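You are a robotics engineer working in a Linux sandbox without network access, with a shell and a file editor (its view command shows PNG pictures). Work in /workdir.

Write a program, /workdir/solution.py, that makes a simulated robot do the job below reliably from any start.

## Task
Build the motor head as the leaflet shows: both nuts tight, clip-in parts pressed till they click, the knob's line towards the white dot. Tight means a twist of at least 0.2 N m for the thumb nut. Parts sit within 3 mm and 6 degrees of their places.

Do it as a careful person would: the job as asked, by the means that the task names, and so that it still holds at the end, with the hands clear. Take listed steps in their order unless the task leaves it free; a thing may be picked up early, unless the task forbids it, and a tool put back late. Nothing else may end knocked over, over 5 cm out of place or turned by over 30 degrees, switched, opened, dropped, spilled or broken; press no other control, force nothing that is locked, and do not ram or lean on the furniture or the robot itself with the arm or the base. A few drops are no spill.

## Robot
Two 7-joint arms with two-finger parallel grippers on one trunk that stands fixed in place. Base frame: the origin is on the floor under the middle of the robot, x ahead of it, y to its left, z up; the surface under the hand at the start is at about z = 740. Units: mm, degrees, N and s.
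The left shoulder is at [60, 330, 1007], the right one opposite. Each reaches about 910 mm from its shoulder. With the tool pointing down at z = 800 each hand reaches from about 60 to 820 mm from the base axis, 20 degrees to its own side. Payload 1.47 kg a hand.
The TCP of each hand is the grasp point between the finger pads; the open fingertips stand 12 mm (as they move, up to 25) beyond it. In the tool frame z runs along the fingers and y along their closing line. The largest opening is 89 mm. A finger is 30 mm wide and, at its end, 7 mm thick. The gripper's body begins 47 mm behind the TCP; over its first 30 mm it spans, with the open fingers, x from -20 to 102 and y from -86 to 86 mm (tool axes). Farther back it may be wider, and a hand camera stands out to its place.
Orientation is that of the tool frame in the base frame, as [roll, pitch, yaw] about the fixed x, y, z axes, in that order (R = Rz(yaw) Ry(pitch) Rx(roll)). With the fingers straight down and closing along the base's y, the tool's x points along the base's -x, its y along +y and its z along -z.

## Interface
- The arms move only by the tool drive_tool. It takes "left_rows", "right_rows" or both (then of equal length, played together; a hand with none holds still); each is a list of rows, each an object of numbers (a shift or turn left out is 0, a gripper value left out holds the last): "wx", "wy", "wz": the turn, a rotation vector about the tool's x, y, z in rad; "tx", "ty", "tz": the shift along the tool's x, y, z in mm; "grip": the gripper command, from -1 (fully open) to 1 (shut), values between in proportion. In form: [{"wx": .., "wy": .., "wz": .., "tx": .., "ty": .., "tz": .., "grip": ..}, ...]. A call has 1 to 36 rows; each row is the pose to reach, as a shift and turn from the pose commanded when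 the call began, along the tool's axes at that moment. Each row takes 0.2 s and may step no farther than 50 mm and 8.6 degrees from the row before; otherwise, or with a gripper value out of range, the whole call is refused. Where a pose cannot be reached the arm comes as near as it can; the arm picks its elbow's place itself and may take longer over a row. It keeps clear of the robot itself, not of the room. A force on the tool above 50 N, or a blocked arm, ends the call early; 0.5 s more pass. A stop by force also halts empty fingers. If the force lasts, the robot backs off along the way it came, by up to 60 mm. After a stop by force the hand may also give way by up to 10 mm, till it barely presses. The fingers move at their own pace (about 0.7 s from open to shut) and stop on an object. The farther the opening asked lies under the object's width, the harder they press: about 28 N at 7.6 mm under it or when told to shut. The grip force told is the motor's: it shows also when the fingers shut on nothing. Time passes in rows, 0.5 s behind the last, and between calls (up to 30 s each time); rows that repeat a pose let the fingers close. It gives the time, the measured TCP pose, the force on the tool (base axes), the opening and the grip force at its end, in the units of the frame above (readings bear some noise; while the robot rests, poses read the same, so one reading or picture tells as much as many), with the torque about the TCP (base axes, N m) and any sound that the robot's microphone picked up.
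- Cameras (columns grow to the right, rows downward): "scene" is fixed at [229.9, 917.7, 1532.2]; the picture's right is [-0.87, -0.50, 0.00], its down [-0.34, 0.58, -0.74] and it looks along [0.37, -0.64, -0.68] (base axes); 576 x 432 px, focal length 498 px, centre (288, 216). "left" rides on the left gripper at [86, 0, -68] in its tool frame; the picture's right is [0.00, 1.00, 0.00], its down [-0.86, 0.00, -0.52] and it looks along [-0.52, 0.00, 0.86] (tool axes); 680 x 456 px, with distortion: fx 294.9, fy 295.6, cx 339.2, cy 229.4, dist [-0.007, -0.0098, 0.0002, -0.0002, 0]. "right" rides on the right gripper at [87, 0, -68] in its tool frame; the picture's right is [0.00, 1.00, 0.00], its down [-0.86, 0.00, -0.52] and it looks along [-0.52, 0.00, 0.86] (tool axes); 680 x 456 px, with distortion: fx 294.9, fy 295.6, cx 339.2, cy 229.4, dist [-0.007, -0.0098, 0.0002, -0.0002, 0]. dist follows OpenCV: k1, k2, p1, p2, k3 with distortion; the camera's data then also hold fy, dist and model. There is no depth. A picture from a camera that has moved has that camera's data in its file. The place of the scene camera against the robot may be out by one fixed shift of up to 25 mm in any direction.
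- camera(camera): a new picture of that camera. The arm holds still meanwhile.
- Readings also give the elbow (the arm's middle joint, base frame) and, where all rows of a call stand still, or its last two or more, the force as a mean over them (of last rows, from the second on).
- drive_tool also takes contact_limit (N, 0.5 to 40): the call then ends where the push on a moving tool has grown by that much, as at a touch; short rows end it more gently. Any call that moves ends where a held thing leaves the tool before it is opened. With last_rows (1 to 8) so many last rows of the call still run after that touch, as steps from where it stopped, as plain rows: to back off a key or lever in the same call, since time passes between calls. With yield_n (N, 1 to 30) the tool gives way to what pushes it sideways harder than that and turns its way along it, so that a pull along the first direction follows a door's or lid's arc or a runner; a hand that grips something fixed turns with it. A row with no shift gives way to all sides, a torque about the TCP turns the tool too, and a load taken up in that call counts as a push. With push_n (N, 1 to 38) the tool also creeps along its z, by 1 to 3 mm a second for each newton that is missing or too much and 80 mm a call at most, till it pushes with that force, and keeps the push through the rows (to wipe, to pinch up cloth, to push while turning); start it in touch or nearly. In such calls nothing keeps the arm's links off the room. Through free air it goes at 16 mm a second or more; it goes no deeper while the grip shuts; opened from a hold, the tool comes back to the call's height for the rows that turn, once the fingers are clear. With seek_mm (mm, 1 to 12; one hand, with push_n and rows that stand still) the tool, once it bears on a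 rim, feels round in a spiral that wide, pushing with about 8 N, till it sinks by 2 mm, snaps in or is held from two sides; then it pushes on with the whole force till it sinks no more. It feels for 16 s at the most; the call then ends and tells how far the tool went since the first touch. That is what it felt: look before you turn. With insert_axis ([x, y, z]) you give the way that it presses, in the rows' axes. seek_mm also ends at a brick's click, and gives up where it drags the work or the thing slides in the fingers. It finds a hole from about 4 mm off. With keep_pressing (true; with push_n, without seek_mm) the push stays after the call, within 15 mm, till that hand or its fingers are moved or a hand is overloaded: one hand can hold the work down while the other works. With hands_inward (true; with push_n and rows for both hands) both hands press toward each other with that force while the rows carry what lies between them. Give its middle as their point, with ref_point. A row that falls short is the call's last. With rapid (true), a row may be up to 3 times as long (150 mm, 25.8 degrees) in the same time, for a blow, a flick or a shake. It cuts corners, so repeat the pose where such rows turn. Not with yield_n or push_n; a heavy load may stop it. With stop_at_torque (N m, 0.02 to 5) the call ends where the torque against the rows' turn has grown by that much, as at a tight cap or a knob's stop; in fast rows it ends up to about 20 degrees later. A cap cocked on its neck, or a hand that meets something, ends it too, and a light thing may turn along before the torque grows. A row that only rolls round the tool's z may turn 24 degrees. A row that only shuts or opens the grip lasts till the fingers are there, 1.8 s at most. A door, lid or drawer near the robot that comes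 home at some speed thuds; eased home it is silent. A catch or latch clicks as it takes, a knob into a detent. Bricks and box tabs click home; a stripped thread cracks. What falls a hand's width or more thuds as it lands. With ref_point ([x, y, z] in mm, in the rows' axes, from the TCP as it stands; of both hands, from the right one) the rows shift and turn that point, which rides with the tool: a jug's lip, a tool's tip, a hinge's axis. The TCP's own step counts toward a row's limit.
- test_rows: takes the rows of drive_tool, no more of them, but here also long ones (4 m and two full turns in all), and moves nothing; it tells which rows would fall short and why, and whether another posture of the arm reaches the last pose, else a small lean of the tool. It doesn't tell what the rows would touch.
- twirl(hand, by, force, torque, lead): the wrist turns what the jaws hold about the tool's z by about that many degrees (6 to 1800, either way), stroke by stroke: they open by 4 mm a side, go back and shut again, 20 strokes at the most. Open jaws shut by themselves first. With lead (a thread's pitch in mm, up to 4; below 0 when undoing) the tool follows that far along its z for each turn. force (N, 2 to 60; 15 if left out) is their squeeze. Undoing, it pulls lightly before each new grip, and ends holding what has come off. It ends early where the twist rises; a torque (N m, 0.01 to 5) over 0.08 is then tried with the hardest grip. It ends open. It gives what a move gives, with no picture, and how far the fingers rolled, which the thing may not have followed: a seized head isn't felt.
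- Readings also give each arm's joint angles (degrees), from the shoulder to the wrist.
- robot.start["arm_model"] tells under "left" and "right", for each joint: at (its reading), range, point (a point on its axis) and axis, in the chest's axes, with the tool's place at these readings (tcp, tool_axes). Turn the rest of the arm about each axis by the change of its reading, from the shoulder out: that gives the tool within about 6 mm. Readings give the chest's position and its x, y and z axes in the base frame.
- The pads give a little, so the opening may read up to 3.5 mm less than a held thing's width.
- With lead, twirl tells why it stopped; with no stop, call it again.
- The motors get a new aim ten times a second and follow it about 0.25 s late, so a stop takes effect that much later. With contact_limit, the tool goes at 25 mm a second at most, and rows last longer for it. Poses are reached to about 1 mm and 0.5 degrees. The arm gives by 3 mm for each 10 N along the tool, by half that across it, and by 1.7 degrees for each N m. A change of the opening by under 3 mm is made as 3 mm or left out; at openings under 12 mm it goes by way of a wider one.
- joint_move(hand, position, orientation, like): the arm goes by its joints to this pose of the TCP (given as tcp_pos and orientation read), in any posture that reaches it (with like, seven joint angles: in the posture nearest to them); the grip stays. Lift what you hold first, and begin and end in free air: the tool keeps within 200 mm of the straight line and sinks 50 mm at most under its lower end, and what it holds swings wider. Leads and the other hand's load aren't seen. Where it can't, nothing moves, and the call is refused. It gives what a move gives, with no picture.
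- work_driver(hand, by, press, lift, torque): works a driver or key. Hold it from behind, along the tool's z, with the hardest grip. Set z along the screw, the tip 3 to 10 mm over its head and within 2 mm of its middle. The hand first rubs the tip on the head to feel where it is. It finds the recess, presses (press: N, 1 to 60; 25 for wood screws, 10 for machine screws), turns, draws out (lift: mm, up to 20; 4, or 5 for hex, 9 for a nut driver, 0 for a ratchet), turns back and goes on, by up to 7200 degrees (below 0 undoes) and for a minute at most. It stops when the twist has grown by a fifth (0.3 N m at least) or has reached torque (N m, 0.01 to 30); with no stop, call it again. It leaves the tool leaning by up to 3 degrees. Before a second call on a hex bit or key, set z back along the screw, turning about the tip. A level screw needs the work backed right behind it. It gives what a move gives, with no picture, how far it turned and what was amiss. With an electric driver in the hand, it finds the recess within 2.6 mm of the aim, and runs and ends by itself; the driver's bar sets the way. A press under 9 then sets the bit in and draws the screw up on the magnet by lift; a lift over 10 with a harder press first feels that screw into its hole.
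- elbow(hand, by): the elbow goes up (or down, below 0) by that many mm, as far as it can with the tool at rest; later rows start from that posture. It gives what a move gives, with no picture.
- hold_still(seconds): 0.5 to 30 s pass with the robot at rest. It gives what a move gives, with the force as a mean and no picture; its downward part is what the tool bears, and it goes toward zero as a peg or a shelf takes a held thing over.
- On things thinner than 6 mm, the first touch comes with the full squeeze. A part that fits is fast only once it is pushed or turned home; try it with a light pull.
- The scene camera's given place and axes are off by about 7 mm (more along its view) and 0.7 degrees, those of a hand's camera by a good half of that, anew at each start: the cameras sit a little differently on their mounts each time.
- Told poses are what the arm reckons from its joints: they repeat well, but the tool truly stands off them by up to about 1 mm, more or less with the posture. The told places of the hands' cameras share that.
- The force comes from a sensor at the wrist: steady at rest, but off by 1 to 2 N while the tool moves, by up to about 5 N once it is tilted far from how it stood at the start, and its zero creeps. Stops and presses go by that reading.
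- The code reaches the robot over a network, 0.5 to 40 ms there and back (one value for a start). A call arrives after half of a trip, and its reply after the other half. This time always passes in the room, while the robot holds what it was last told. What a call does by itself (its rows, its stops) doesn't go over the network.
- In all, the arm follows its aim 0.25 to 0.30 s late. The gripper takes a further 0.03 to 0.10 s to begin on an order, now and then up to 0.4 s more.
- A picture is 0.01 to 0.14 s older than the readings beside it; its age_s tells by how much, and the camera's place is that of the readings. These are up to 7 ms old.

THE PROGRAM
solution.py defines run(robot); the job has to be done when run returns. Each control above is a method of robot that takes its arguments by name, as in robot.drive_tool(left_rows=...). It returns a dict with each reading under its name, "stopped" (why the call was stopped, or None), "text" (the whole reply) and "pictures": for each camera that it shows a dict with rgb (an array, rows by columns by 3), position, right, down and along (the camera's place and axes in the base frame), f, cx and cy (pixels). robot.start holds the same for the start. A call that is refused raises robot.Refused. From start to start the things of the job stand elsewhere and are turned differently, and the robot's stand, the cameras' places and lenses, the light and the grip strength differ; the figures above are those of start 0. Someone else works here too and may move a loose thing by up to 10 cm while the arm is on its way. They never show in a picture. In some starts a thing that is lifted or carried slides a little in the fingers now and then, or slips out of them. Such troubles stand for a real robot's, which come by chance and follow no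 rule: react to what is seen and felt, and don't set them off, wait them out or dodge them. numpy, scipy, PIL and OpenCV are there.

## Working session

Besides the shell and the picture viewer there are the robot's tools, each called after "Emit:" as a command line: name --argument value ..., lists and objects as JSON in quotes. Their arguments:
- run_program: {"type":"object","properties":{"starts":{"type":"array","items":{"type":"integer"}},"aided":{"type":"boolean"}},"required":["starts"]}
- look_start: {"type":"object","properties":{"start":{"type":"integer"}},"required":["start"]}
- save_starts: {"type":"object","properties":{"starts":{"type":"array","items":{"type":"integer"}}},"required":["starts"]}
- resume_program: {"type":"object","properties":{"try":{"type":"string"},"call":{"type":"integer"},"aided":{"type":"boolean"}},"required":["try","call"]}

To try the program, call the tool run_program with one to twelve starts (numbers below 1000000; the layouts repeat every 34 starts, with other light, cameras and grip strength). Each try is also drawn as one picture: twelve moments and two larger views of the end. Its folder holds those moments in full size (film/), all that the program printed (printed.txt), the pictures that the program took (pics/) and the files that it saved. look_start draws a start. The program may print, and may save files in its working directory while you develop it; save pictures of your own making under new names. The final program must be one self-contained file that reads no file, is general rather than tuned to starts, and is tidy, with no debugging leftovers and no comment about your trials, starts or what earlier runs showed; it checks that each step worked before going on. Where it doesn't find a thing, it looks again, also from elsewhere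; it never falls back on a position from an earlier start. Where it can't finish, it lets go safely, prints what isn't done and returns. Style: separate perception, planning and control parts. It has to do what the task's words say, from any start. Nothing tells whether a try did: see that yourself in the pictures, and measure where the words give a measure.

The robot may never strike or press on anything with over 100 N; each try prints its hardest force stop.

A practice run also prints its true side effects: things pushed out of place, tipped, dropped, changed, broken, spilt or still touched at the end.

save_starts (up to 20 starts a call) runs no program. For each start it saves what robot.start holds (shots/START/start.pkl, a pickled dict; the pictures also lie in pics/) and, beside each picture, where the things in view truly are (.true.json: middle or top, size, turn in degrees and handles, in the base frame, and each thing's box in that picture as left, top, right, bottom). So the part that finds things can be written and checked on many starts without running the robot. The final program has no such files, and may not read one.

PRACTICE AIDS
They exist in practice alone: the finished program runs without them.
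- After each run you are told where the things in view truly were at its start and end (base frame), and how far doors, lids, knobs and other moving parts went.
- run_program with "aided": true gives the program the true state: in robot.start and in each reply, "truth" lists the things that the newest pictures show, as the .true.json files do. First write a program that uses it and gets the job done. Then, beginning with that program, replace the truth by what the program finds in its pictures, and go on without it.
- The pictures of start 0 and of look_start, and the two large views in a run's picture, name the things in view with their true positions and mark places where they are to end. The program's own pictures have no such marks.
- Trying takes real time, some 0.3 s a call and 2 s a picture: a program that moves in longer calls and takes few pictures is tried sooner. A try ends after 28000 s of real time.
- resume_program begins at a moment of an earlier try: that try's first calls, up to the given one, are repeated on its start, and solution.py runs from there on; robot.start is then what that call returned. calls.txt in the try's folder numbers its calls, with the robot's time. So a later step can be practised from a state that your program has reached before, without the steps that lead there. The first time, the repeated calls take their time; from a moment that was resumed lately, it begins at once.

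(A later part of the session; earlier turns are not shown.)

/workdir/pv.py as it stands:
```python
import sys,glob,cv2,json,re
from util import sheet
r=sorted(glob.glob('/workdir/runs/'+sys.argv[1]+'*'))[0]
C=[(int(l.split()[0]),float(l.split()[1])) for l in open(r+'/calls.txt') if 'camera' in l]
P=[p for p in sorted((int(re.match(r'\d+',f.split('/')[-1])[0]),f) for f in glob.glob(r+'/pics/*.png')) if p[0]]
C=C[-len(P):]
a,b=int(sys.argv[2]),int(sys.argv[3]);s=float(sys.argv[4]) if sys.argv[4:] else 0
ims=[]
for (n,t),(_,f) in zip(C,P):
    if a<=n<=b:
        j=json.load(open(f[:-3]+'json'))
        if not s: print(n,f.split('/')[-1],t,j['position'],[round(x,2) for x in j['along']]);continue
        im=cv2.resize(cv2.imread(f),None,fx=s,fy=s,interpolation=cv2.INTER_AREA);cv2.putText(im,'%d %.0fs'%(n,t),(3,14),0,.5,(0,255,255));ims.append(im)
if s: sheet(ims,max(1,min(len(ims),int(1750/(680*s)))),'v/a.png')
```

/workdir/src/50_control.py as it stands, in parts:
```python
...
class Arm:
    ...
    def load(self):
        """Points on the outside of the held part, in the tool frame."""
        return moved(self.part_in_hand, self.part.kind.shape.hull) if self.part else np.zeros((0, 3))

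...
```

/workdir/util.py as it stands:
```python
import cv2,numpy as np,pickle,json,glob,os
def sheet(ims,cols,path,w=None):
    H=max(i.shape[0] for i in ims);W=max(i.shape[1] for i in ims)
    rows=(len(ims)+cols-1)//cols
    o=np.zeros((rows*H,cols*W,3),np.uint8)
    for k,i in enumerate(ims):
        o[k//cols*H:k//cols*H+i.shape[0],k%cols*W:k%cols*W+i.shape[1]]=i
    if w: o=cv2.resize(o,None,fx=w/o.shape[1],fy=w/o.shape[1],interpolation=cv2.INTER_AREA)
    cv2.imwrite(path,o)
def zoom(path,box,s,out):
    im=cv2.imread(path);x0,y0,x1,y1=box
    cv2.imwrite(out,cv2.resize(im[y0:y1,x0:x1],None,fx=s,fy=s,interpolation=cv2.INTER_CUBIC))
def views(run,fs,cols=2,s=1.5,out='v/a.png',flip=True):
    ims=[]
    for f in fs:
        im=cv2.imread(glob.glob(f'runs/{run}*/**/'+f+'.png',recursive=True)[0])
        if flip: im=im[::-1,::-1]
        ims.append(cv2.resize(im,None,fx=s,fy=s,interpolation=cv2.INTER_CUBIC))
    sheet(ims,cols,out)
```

View /workdir/runs/042_start75/film.png

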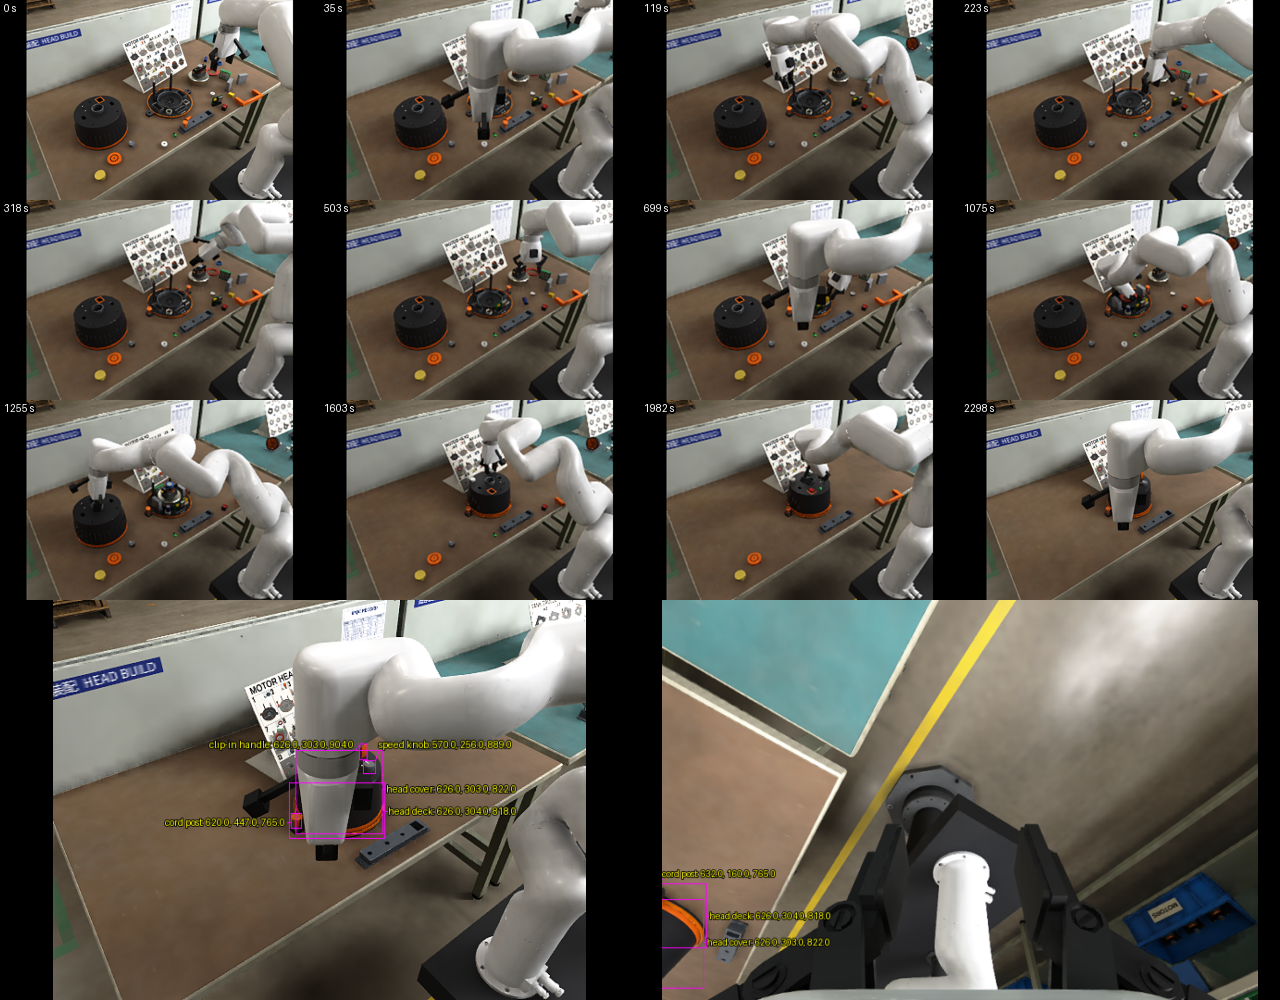

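View /workdir/v/a.png

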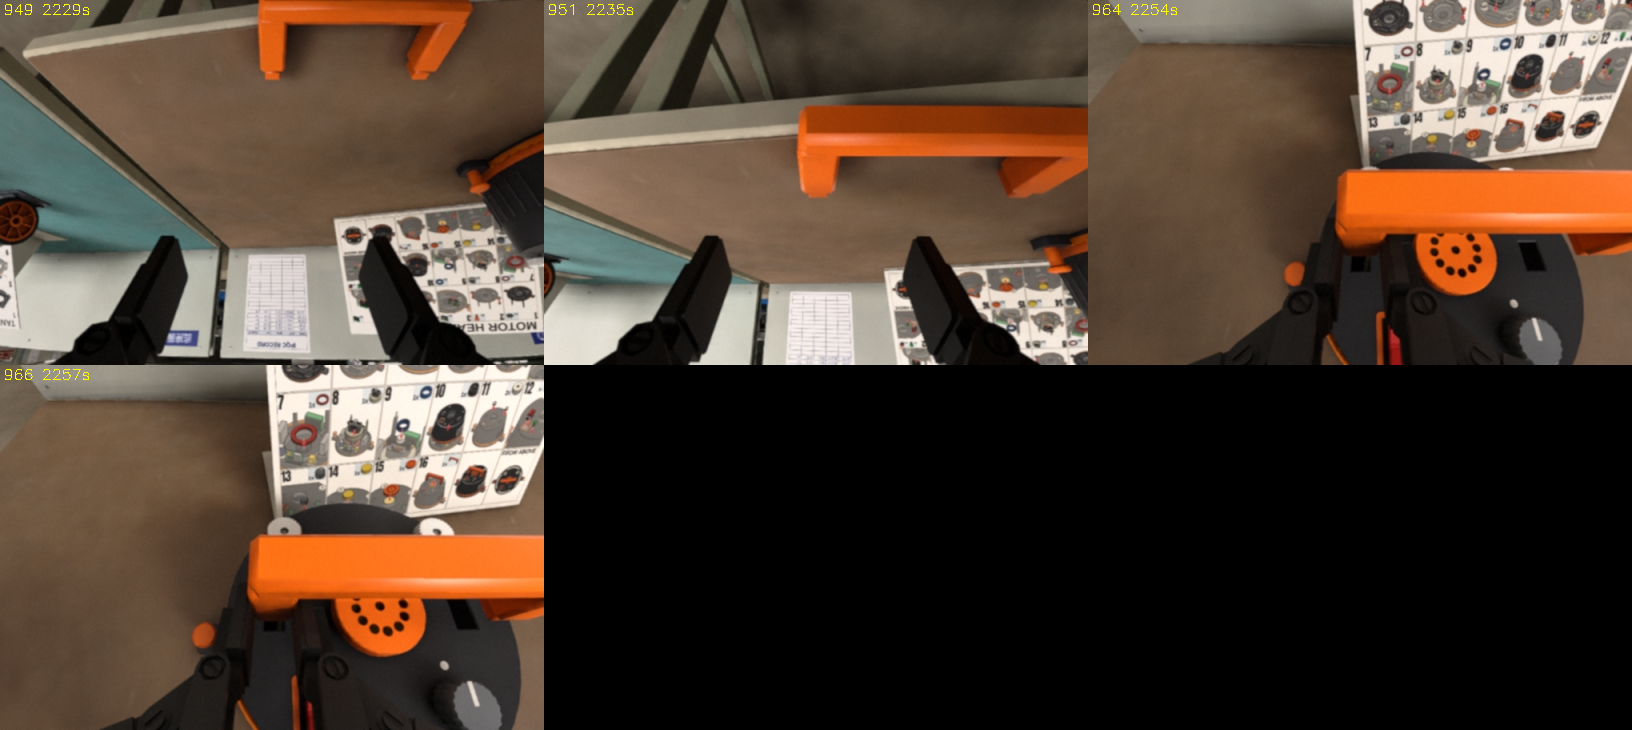

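```bash
cd /workdir && ./py pv.py 042_start75 840 925 0.62; for s in 68 70 72 74 75 77; do echo $s $(grep -c hold_still runs/042_start$s/calls.txt); done; head -5 runs/042_start75/calls.txt
```

```text
68 6
70 6
72 7
74 7
75 8
77 6
1 3.7 s joint_move
2 4.6 s drive_tool
3 6.1 s joint_move
4 6.1 s camera
5 8.0 s joint_move
```

View /workdir/v/a.png

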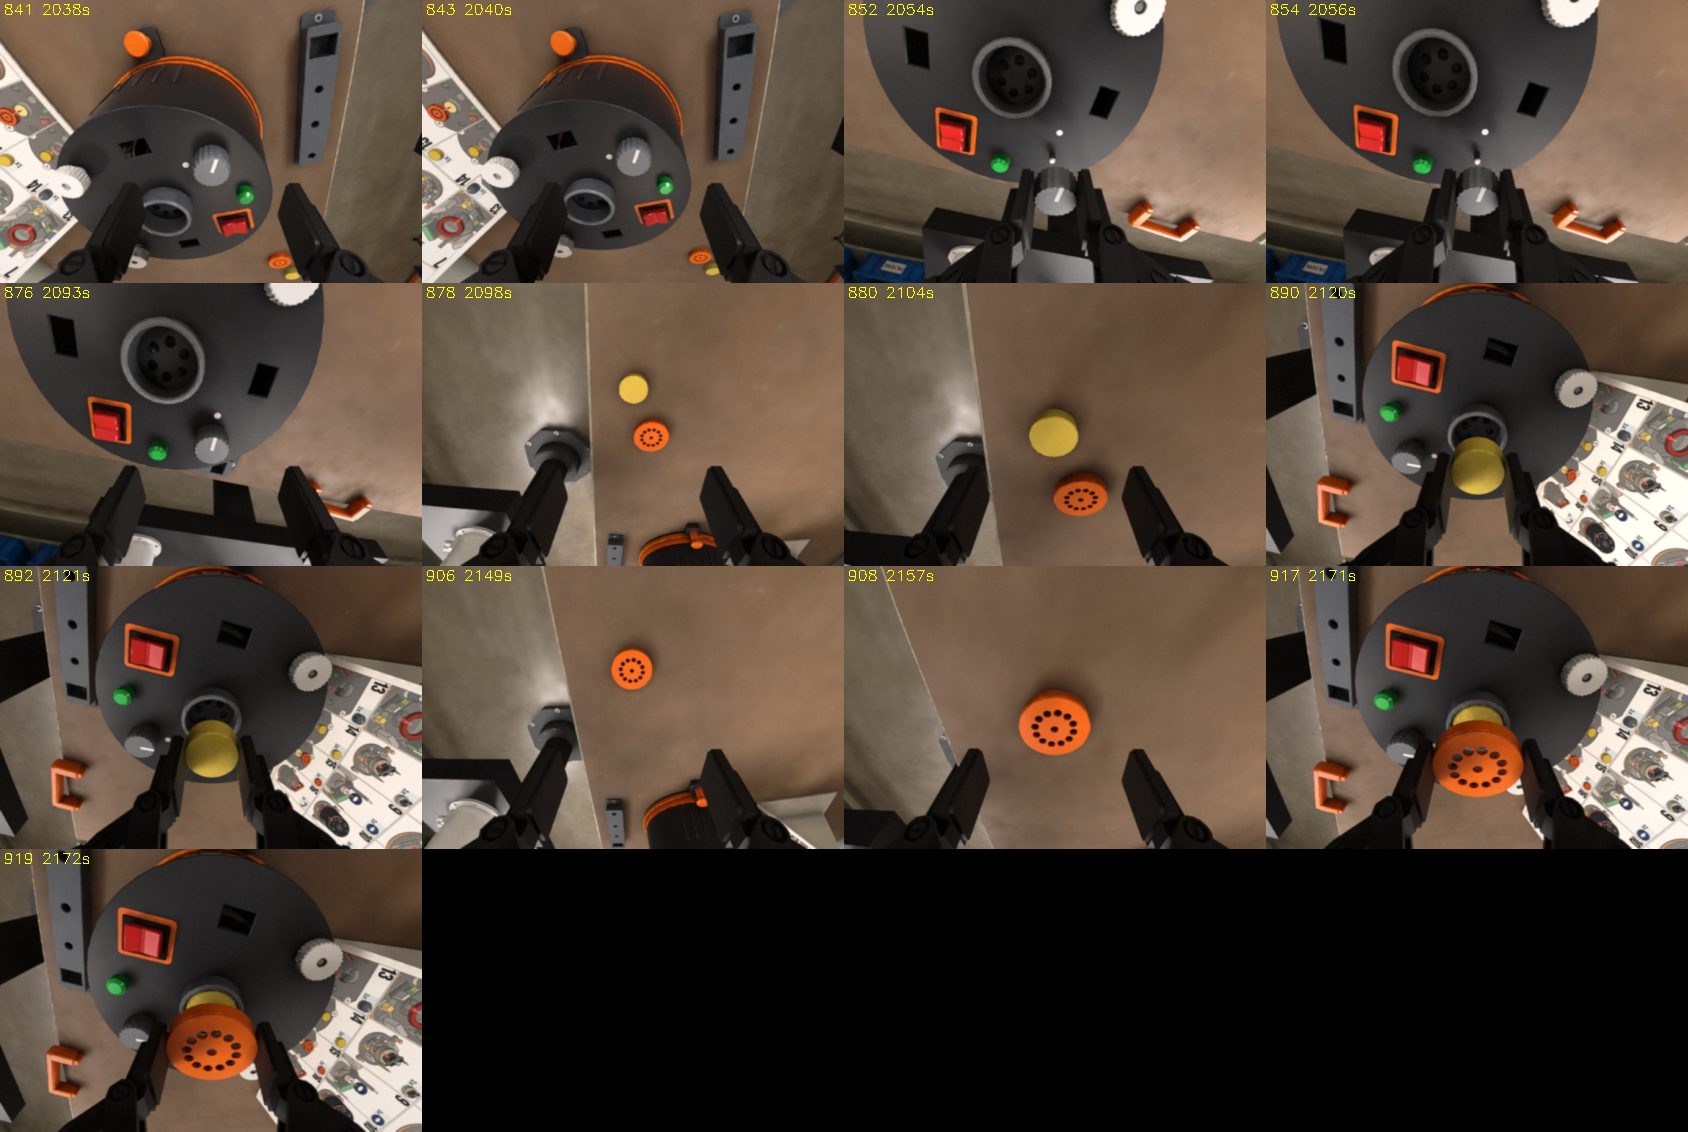

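Emit:
run_program --starts '[78,80,81,82,83,89]'

```text
start 78: the program ran to its end; ended at 2739 s after 1194 calls; force stops 0; side effects: none; picture: runs/043_start78/film.png
truly, at the start (base frame, mm): head deck middle [613.0, 307.0, 818.0], turned -88.0 degrees; motor gasket middle [862.0, -46.0, 745.0], turned 21.0 degrees; built motor middle [700.0, 25.0, 796.0], turned -82.0 degrees; motor mount middle [633.0, -109.0, 747.0], turned 82.0 degrees; exhaust filter middle [527.0, -76.0, 770.0], turned 172.0 degrees; head cover middle [664.0, 678.0, 814.0], turned 5.0 degrees; air filter pad middle [427.0, 540.0, 747.0], turned -32.0 degrees; silencer block middle [548.0, -197.0, 773.0], turned 11.0 degrees; silencer block middle [703.0, -185.0, 773.0], turned -122.0 degrees; cord post middle [394.0, 258.0, 749.0], turned 75.0 degrees; cord post middle [394.0, 355.0, 749.0], turned 98.0 degrees; speed board middle [555.0, 1.0, 748.0], turned -45.0 degrees; round capacitor middle [464.0, -194.0, 751.0], turned -73.0 degrees; square relay middle [394.0, -9.0, 751.0], turned -83.0 degrees; thumb nut middle [428.0, 448.0, 749.0], turned 70.0 degrees; thumb nut middle [436.0, 118.0, 749.0], turned -106.0 degrees
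truly, at the end (base frame, mm): head deck middle [613.0, 307.0, 818.0], turned -88.0 degrees; head cover middle [613.0, 308.0, 822.0], turned -88.0 degrees; cord post middle [618.0, 163.0, 765.0], turned -119.0 degrees; cord post middle [608.0, 451.0, 765.0], turned -103.0 degrees; thumb nut middle [672.0, 371.0, 889.0], turned -78.0 degrees; thumb nut middle [676.0, 249.0, 889.0], turned -109.0 degrees; red rocker middle [552.0, 347.0, 878.0], turned 92.0 degrees; pilot lens middle [535.0, 305.0, 880.0], turned -111.0 degrees; speed knob middle [557.0, 261.0, 889.0], turned -87.0 degrees; air grille middle [613.0, 308.0, 894.0], turned -24.0 degrees; clip-in handle middle [613.0, 308.0, 904.0], turned -88.0 degrees
Setback: the cord post has slid in the fingers.
Setback: the relay is upside down.
Setback: the relay slipped out of the fingers.
Setback: the relay isn't seated.
Setback: the relay is upside down.
Setback: the relay slipped out of the fingers.
Setback: the pilot lens isn't where it was.
The motor head is built.

start 80: the program ran to its end; ended at 2483 s after 1083 calls; force stops 0; side effects: none; picture: runs/043_start80/film.png
truly, at the start (base frame, mm): head deck middle [606.0, 180.0, 818.0], turned -90.0 degrees; motor gasket middle [834.0, -228.0, 745.0], turned 36.0 degrees; built motor middle [681.0, -100.0, 796.0], turned -89.0 degrees; motor mount middle [573.0, -222.0, 747.0], turned 35.0 degrees; exhaust filter middle [704.0, -238.0, 770.0], turned 137.0 degrees; head cover middle [700.0, 608.0, 814.0], turned -165.0 degrees; air filter pad middle [492.0, 451.0, 747.0], turned -107.0 degrees; silencer block middle [552.0, -123.0, 773.0], turned -2.0 degrees; silencer block middle [407.0, 12.0, 773.0], turned -151.0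 degrees; cord post middle [571.0, -31.0, 749.0], turned -70.0 degrees; cord post middle [430.0, 207.0, 772.0], turned -90.0 degrees; speed board middle [675.0, -324.0, 748.0], turned 80.0 degrees; round capacitor middle [376.0, -196.0, 751.0], turned 163.0 degrees; square relay middle [461.0, -78.0, 751.0], turned -119.0 degrees; thumb nut middle [535.0, 384.0, 749.0], turned 19.0 degrees; thumb nut middle [514.0, -16.0, 749.0], turned -105.0 degrees
truly, at the end (base frame, mm): head deck middle [606.0, 180.0, 818.0], turned -90.0 degrees; head cover middle [606.0, 180.0, 822.0], turned -90.0 degrees; air filter pad middle [606.0, 181.0, 887.0], turned -75.0 degrees; silencer block middle [606.0, 94.0, 781.0], turned 90.0 degrees; cord post middle [606.0, 36.0, 765.0], turned 135.0 degrees; cord post middle [606.0, 324.0, 765.0], turned -165.0 degrees; thumb nut middle [667.0, 241.0, 889.0], turned 96.0 degrees; thumb nut middle [667.0, 119.0, 889.0], turned 134.0 degrees; red rocker middle [546.0, 223.0, 878.0], turned 90.0 degrees; speed knob middle [547.0, 137.0, 889.0], turned -90.0 degrees; air grille middle [606.0, 180.0, 894.0], turned 79.0 degrees
Setback: the motor isn't where it was.
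Setback: the capacitor is upside down.
Setback: the relay is upside down.
Setback: the silencer slipped out of the fingers.
Setback: the gasket lies off its place.
The motor head is built.

start 81: the program ran to its end; ended at 3117 s after 1291 calls; force stops 0; side effects: none; picture: runs/043_start81/film.png
truly, at the start (base frame, mm): head deck middle [631.0, 223.0, 818.0], turned -88.0 degrees; motor gasket middle [705.0, -170.0, 745.0], turned -90.0 degrees; built motor middle [700.0, -28.0, 796.0], turned -87.0 degrees; motor mount middle [618.0, -254.0, 747.0], turned 169.0 degrees; exhaust filter middle [543.0, -257.0, 770.0], turned 52.0 degrees; head cover middle [641.0, 529.0, 814.0], turned -92.0 degrees; air filter pad middle [434.0, 483.0, 747.0], turned 109.0 degrees; silencer block middle [506.0, -94.0, 773.0], turned -104.0 degrees; silencer block middle [451.0, -238.0, 773.0], turned 159.0 degrees; cord post middle [423.0, 386.0, 749.0], turned -57.0 degrees; cord post middle [384.0, 243.0, 749.0], turned 115.0 degrees; speed board middle [534.0, -169.0, 748.0], turned -66.0 degrees; round capacitor middle [548.0, -36.0, 763.0], turned -55.0 degrees; square relay middle [686.0, -251.0, 751.0], turned -146.0 degrees; thumb nut middle [437.0, 419.0, 749.0], turned -103.0 degrees; thumb nut middle [449.0, 62.0, 749.0], turned -13.0 degrees
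truly, at the end (base frame, mm): head deck middle [631.0, 223.0, 818.0], turned -88.0 degrees; head cover middle [630.0, 222.0, 822.0], turned -88.0 degrees; cord post middle [625.0, 366.0, 765.0], turned 58.0 degrees; thumb nut middle [689.0, 286.0, 889.0], turned 9.0 degrees; thumb nut middle [694.0, 164.0, 889.0], turned 41.0 degrees; red rocker middle [569.0, 262.0, 878.0], turned 92.0 degrees; pilot lens middle [552.0, 220.0, 880.0], turned -178.0 degrees; speed knob middle [574.0, 176.0, 889.0], turned -89.0 degrees; air grille middle [630.0, 222.0, 894.0], turned -169.0 degrees; clip-in handle middle [630.0, 222.0, 904.0], turned 92.0 degrees
Setback: the thumb nut has been moved.
Setback: the capacitor slipped out of the fingers.
Setback: the relay is upside down.
Setback: the relay has slid in the fingers.
Setback: the silencer didn't go into its place.
Setback: the exhaust filter slipped out of the fingers.
Setback: the exhaust filter isn't seated.
Setback: the exhaust filter isn't seated.
The motor head is built.

start 82: the program ran to its end; ended at 2180 s after 929 calls; force stops 0; side effects: none; picture: runs/043_start82/film.png
truly, at the start (base frame, mm): head deck middle [667.0, 240.0, 818.0], turned -91.0 degrees; motor gasket middle [783.0, -191.0, 745.0], turned 12.0 degrees; built motor middle [748.0, -35.0, 796.0], turned -86.0 degrees; motor mount middle [545.0, -262.0, 747.0], turned 63.0 degrees; exhaust filter middle [616.0, -160.0, 770.0], turned 121.0 degrees; head cover middle [768.0, 659.0, 814.0], turned -159.0 degrees; air filter pad middle [483.0, 387.0, 747.0], turned 156.0 degrees; silencer block middle [541.0, -166.0, 773.0], turned 24.0 degrees; silencer block middle [717.0, -308.0, 773.0], turned 87.0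 degrees; cord post middle [435.0, 199.0, 748.0], turned 174.0 degrees; cord post middle [590.0, 17.0, 756.0], turned -7.0 degrees; speed board middle [548.0, 15.0, 748.0], turned 77.0 degrees; round capacitor middle [467.0, 60.0, 751.0], turned -171.0 degrees; square relay middle [478.0, -193.0, 751.0], turned -122.0 degrees; thumb nut middle [477.0, 585.0, 749.0], turned 17.0 degrees; thumb nut middle [437.0, -73.0, 749.0], turned -113.0 degrees
truly, at the end (base frame, mm): head deck middle [656.0, 241.0, 818.0], turned -93.0 degrees; head cover middle [656.0, 242.0, 822.0], turned -94.0 degrees; cord post middle [648.0, 97.0, 765.0], turned -108.0 degrees; thumb nut middle [721.0, 298.0, 889.0], turned -153.0 degrees; thumb nut middle [714.0, 176.0, 889.0], turned 119.0 degrees; red rocker middle [599.0, 287.0, 878.0], turned -94.0 degrees; pilot lens middle [578.0, 247.0, 880.0], turned -168.0 degrees; speed knob middle [595.0, 201.0, 889.0], turned -94.0 degrees; air grille middle [656.0, 242.0, 894.0], turned 89.0 degrees; clip-in handle middle [656.0, 242.0, 904.0], turned -94.0 degrees
Setback: the capacitor is upside down.
The motor head is built.

start 83: the program ran to its end; ended at 2372 s after 1043 calls; force stops 0; side effects: none; picture: runs/043_start83/film.png
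truly, at the start (base frame, mm): head deck middle [606.0, 189.0, 818.0], turned -88.0 degrees; motor gasket middle [848.0, -142.0, 745.0], turned 90.0 degrees; built motor middle [700.0, -75.0, 796.0], turned -82.0 degrees; motor mount middle [603.0, -262.0, 747.0], turned -104.0 degrees; exhaust filter middle [420.0, -268.0, 770.0], turned -164.0 degrees; head cover middle [661.0, 542.0, 814.0], turned -96.0 degrees; air filter pad middle [464.0, 411.0, 747.0], turned -68.0 degrees; silencer block middle [546.0, -137.0, 773.0], turned 6.0 degrees; silencer block middle [747.0, -234.0, 773.0], turned -112.0 degrees; cord post middle [398.0, 402.0, 749.0], turned -37.0 degrees; cord post middle [389.0, 219.0, 749.0], turned -64.0 degrees; speed board middle [524.0, -275.0, 748.0], turned -65.0 degrees; round capacitor middle [670.0, -254.0, 751.0], turned -100.0 degrees; square relay middle [669.0, -328.0, 751.0], turned 37.0 degrees; thumb nut middle [423.0, 335.0, 749.0], turned -144.0 degrees; thumb nut middle [553.0, -41.0, 749.0], turned 85.0 degrees
truly, at the end (base frame, mm): head deck middle [606.0, 189.0, 818.0], turned -88.0 degrees; head cover middle [607.0, 189.0, 822.0], turned -87.0 degrees; cord post middle [600.0, 333.0, 765.0], turned 17.0 degrees; cord post middle [612.0, 45.0, 765.0], turned -133.0 degrees; thumb nut middle [665.0, 252.0, 889.0], turned -79.0 degrees; thumb nut middle [669.0, 130.0, 889.0], turned 179.0 degrees; red rocker middle [545.0, 228.0, 878.0], turned 92.0 degrees; pilot lens middle [529.0, 186.0, 880.0], turned -177.0 degrees; speed knob middle [551.0, 142.0, 889.0], turned -88.0 degrees; air grille middle [607.0, 189.0, 894.0], turned -119.0 degrees; clip-in handle middle [607.0, 189.0, 904.0], turned 93.0 degrees
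Setback: the capacitor is upside down.
Setback: the relay is upside down.
Setback: the fingers didn't close on the silencer.
The motor head is built.

start 89: the program ran to its end; ended at 2396 s after 995 calls; force stops 0; side effects: none; picture: runs/043_start89/film.png
truly, at the start (base frame, mm): head deck middle [676.0, 143.0, 818.0], turned -90.0 degrees; motor gasket middle [783.0, -375.0, 745.0], turned -95.0 degrees; built motor middle [729.0, -133.0, 796.0], turned -85.0 degrees; motor mount middle [558.0, -300.0, 747.0], turned -145.0 degrees; exhaust filter middle [693.0, -248.0, 770.0], turned 21.0 degrees; head cover middle [669.0, 534.0, 814.0], turned -2.0 degrees; air filter pad middle [509.0, 267.0, 747.0], turned -84.0 degrees; silencer block middle [554.0, -191.0, 773.0], turned 60.0 degrees; silencer block middle [539.0, -373.0, 773.0], turned -119.0 degrees; cord post middle [698.0, 354.0, 749.0], turned -159.0 degrees; cord post middle [557.0, -59.0, 749.0], turned 32.0 degrees; speed board middle [634.0, -109.0, 768.0], turned -88.0 degrees; round capacitor middle [658.0, -331.0, 751.0], turned -174.0 degrees; square relay middle [889.0, -171.0, 751.0], turned 59.0 degrees; thumb nut middle [573.0, 372.0, 749.0], turned 3.0 degrees; thumb nut middle [478.0, -51.0, 749.0], turned -10.0 degrees
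truly, at the end (base frame, mm): head deck middle [639.0, 153.0, 818.0], turned -90.0 degrees; head cover middle [638.0, 152.0, 822.0], turned -90.0 degrees; cord post middle [639.0, 9.0, 765.0], turned 165.0 degrees; cord post middle [638.0, 297.0, 765.0], turned 164.0 degrees; thumb nut middle [699.0, 214.0, 889.0], turned -74.0 degrees; thumb nut middle [700.0, 92.0, 889.0], turned 172.0 degrees; red rocker middle [578.0, 194.0, 878.0], turned 90.0 degrees; pilot lens middle [560.0, 152.0, 880.0], turned 180.0 degrees; speed knob middle [580.0, 108.0, 889.0], turned -89.0 degrees; air grille middle [638.0, 152.0, 894.0], turned -94.0 degrees; clip-in handle middle [638.0, 152.0, 904.0], turned 90.0 degrees
Setback: the gasket didn't go into its place.
The motor head is built.
```

```bash
cd /workdir && ./py - <<'E'
import glob,json,re,cv2,numpy as np
from util import sheet
D={68:(606,180),70:(656,230),72:(592,283),74:(635,223),75:(626,304),77:(616,292),78:(613,307),80:(606,180),81:(631,223),82:(656,241),83:(606,189),89:(639,153)}
ims=[]
def proj(j,p):
    l=np.array(p)-j['position'];z=l@j['along'];return np.array([j['cx']+j['f']*(l@j['right'])/z,j['cy']+j['f']*(l@j['down'])/z]),z
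for s,c in D.items():
    r=glob.glob('runs/04[23]_start%d'%s)[0]
    C=[int(l.split()[0]) for l in open(r+'/calls.txt') if 'camera' in l];tw=min(int(l.split()[0]) for l in open(r+'/calls.txt') if 'twirl' in l)
    P=[p for p in sorted((int(re.match(r'\d+',f.split('/')[-1])[0]),f) for f in glob.glob(r+'/pics/*.png')) if p[0]]
    for n,(_,f) in list(zip(C[-len(P):],P))[::-1]:
        if n>tw: continue
        j=json.load(open(f[:-3]+'json'));uv,z=proj(j,(*c,868))
        if z<0 or not(30<uv[0]<650 and 30<uv[1]<430): continue
        im=cv2.imread(f);h=cv2.cvtColor(im[max(int(uv[1])-45,0):int(uv[1])+45,max(int(uv[0])-45,0):int(uv[0])+45],cv2.COLOR_BGR2HSV)
        if ((h[...,0]>97)&(h[...,0]<113)&(h[...,1]>120)).sum()>250: break
    uv,z=proj(j,(*c,775));k=430/(2*160*j['f']/z)
    im=cv2.warpAffine(im,np.array([[k,0,215-k*uv[0]],[0,k,190-k*uv[1]]]),(430,380),flags=cv2.INTER_CUBIC);cv2.putText(im,'%d #%d'%(s,n),(3,16),0,.6,(0,255,255));ims.append(im);print(s,n,end='; ')
sheet(ims,4,'v/a.png')
a=cv2.imread('runs/043_start80/film.png');cv2.imwrite('v/b.png',a[400:])
E
```

```text
68 536; 70 683; 72 604; 74 630; 75 576; 77 559; 78 913; 80 768; 81 965; 82 622; 83 709; 89 647; 
```

View /workdir/v/a.png

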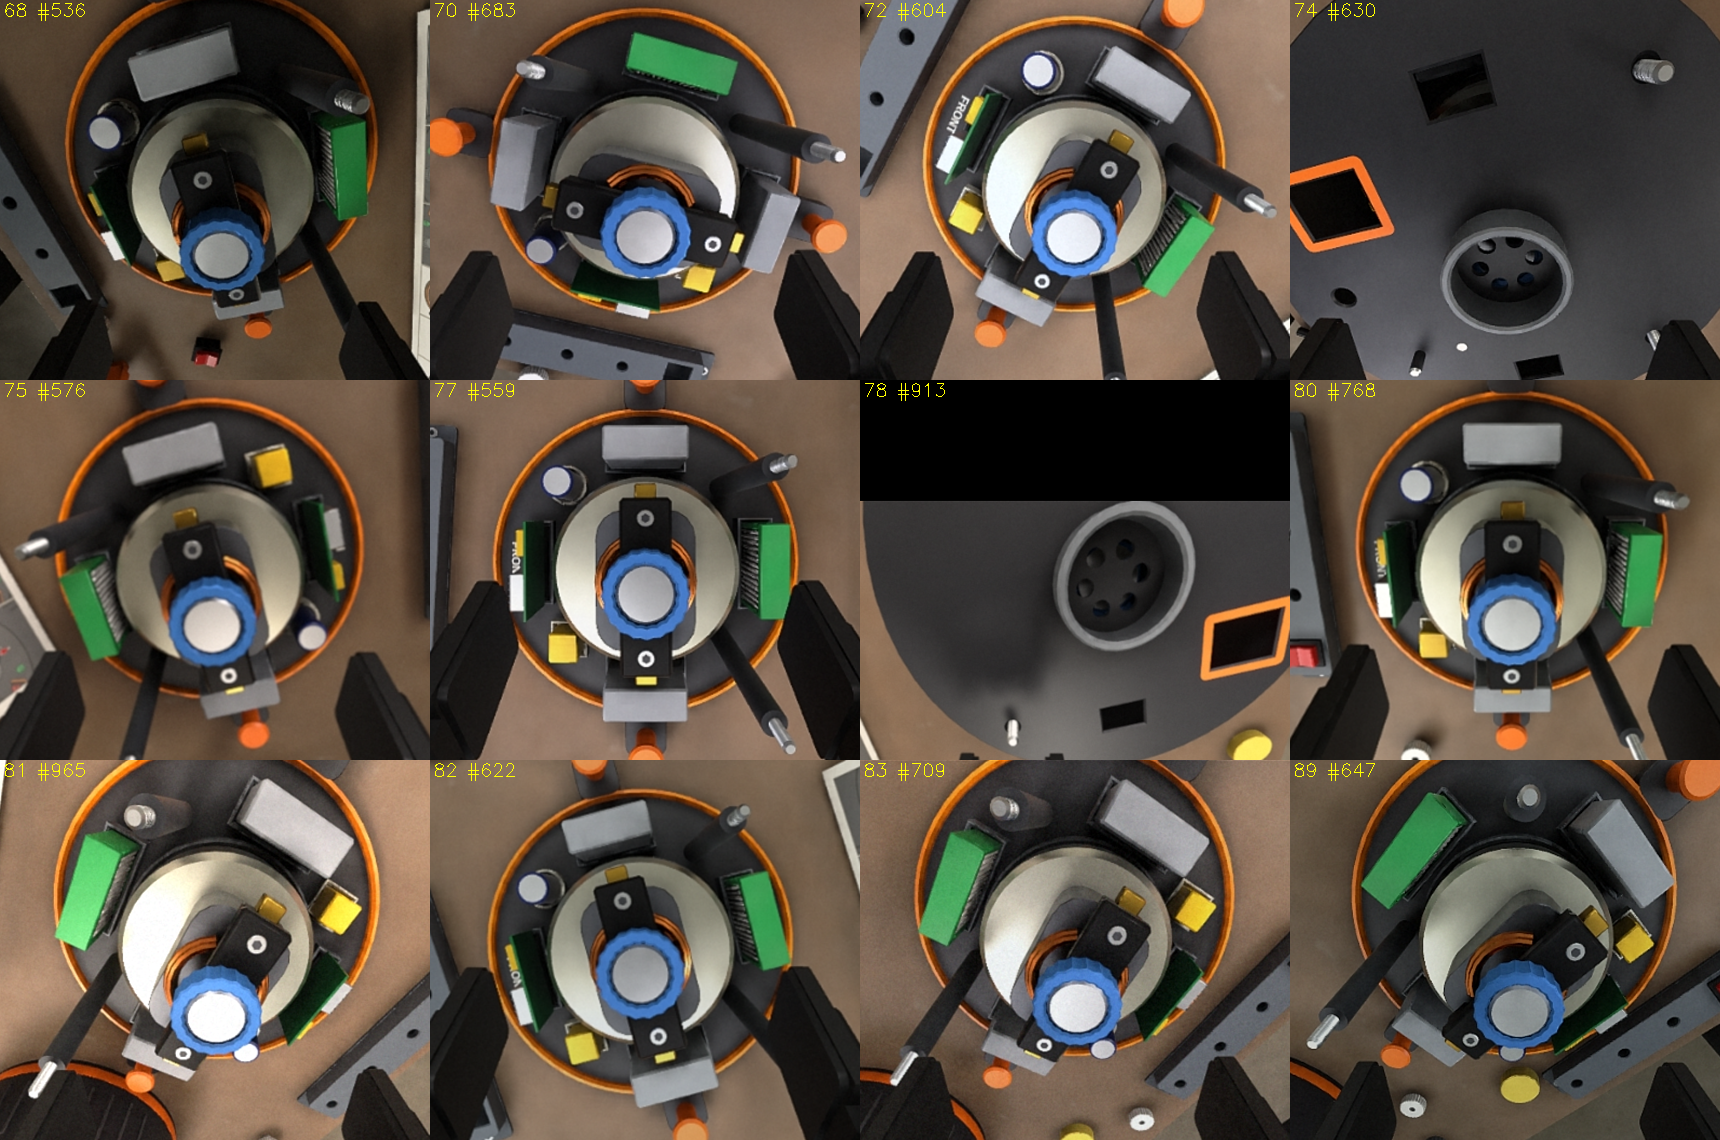

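View /workdir/v/b.png

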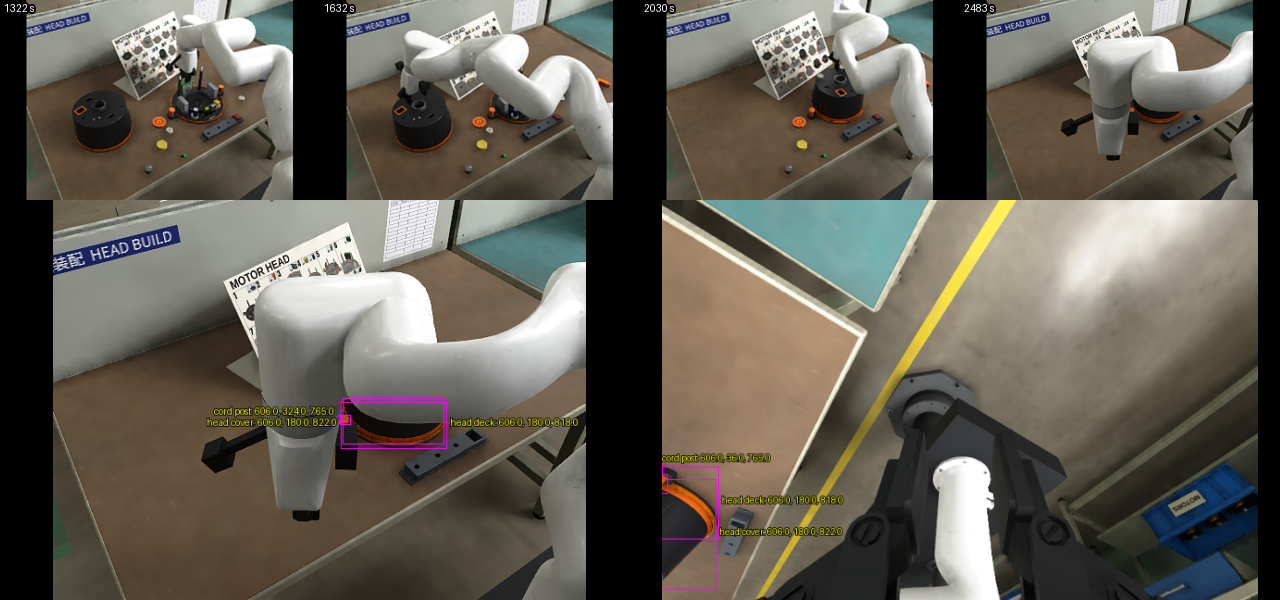

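```bash
cd /workdir && cmp solution.py final_042.py && cat > solution.py <<'E'
def run(robot):
    r = robot.hold_still(seconds=0.5)
    if r["left_tcp_pos"][0] < 300 and r["right_tcp_pos"][0] < 300:
        robot.joint_move(hand="left", position=[560, 200, 1080], orientation=[180, 0, 180])
    for c in ("left", "scene"):
        t = robot.camera(camera=c)["truth"]
        t = t["things"] if isinstance(t, dict) else t
        if c == "left":
            print([(x["name"], x.get("centre"), x.get("tilt")) for x in t
                   if any(k in x["name"] for k in ("handle", "lens", "exhaust", "relay", "capac", "board", "mount", "silencer"))])
E
./py - <<'E'
import subprocess,cv2
from util import sheet
import glob,json,re,numpy as np
ims=[]
for s,c,lim in ((74,(635,223),615),(78,(613,307),885)):
    r=glob.glob('runs/04[23]_start%d'%s)[0]
    C=[int(l.split()[0]) for l in open(r+'/calls.txt') if 'camera' in l]
    P=[p for p in sorted((int(re.match(r'\d+',f.split('/')[-1])[0]),f) for f in glob.glob(r+'/pics/*.png')) if p[0]]
    for n,(_,f) in list(zip(C[-len(P):],P))[::-1]:
        if n>lim: continue
        im=cv2.imread(f);h=cv2.cvtColor(im,cv2.COLOR_BGR2HSV)
        if ((h[...,0]>97)&(h[...,0]<113)&(h[...,1]>120)&(h[...,2]>120)).sum()>900: break
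    cv2.putText(im,'%d #%d'%(s,n),(3,16),0,.6,(0,255,255));ims.append(im);print(s,n)
sheet(ims,2,'v/a.png')
E
```

```text
74 607
78 876
```

Emit:
resume_program --try "043_start80" --call 1083 --aided true

```text
refused: call: 1 to 1082 in that try
```

Emit:
resume_program --try "043_start81" --call 965 --aided true

```text
start 81: the program ran to its end; ended at 2208 s after 3 calls; force stops 0; side effects: none; picture: runs/044_start81/film.png
truly, at the start (base frame, mm): head deck middle [631.0, 223.0, 818.0], turned -88.0 degrees; motor gasket middle [705.0, -170.0, 745.0], turned -90.0 degrees; built motor middle [700.0, -28.0, 796.0], turned -87.0 degrees; motor mount middle [618.0, -254.0, 747.0], turned 169.0 degrees; exhaust filter middle [543.0, -257.0, 770.0], turned 52.0 degrees; head cover middle [641.0, 529.0, 814.0], turned -92.0 degrees; air filter pad middle [434.0, 483.0, 747.0], turned 109.0 degrees; silencer block middle [506.0, -94.0, 773.0], turned -104.0 degrees; silencer block middle [451.0, -238.0, 773.0], turned 159.0 degrees; cord post middle [423.0, 386.0, 749.0], turned -57.0 degrees; cord post middle [384.0, 243.0, 749.0], turned 115.0 degrees; speed board middle [534.0, -169.0, 748.0], turned -66.0 degrees; round capacitor middle [548.0, -36.0, 763.0], turned -55.0 degrees; square relay middle [686.0, -251.0, 751.0], turned -146.0 degrees; thumb nut middle [437.0, 419.0, 749.0], turned -103.0 degrees; thumb nut middle [449.0, 62.0, 749.0], turned -13.0 degrees
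truly, at the end (base frame, mm): head deck middle [631.0, 223.0, 818.0], turned -88.0 degrees; motor gasket middle [545.0, 5.0, 745.0], turned 81.0 degrees; built motor middle [692.0, -26.0, 796.0], turned -87.0 degrees; motor mount middle [630.0, 224.0, 755.0], turned -44.0 degrees; exhaust filter middle [510.0, -82.0, 750.0], turned -32.0 degrees; head cover middle [641.0, 529.0, 814.0], turned -92.0 degrees; air filter pad middle [434.0, 483.0, 747.0], turned 109.0 degrees; silencer block middle [627.0, 309.0, 781.0], turned 93.0 degrees; silencer block middle [635.0, 137.0, 781.0], turned -88.0 degrees; cord post middle [624.0, 367.0, 765.0], turned 58.0 degrees; cord post middle [637.0, 79.0, 765.0], turned 152.0 degrees; speed board middle [545.0, 219.0, 776.0], turned -88.0 degrees; round capacitor middle [566.0, 282.0, 771.0], turned -114.0 degrees; square relay middle [571.0, 158.0, 763.0], turned -178.0 degrees; thumb nut middle [437.0, 419.0, 749.0], turned -103.0 degrees; thumb nut middle [449.0, 62.0, 749.0], turned -13.0 degrees
[('motor mount', [630.0, 224.0, 755.0], 0), ('exhaust filter', [510.0, -82.0, 750.0], 90), ('silencer block', [627.0, 309.0, 781.0], 0), ('silencer block', [635.0, 137.0, 781.0], 0), ('speed board', [545.0, 219.0, 776.0], 0), ('round capacitor', [566.0, 282.0, 771.0], 0), ('square relay', [571.0, 158.0, 763.0], 1)]
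```

```bash
cd /workdir && cp final_042.py solution.py && ./py lint.py; grep -nE "trace|open\(|pickle|truth" solution.py
```

```text
unused def run
2907 131
[]
61:    cosine = (np.trace(a[:3, :3].T @ b[:3, :3]) - 1) / 2
```

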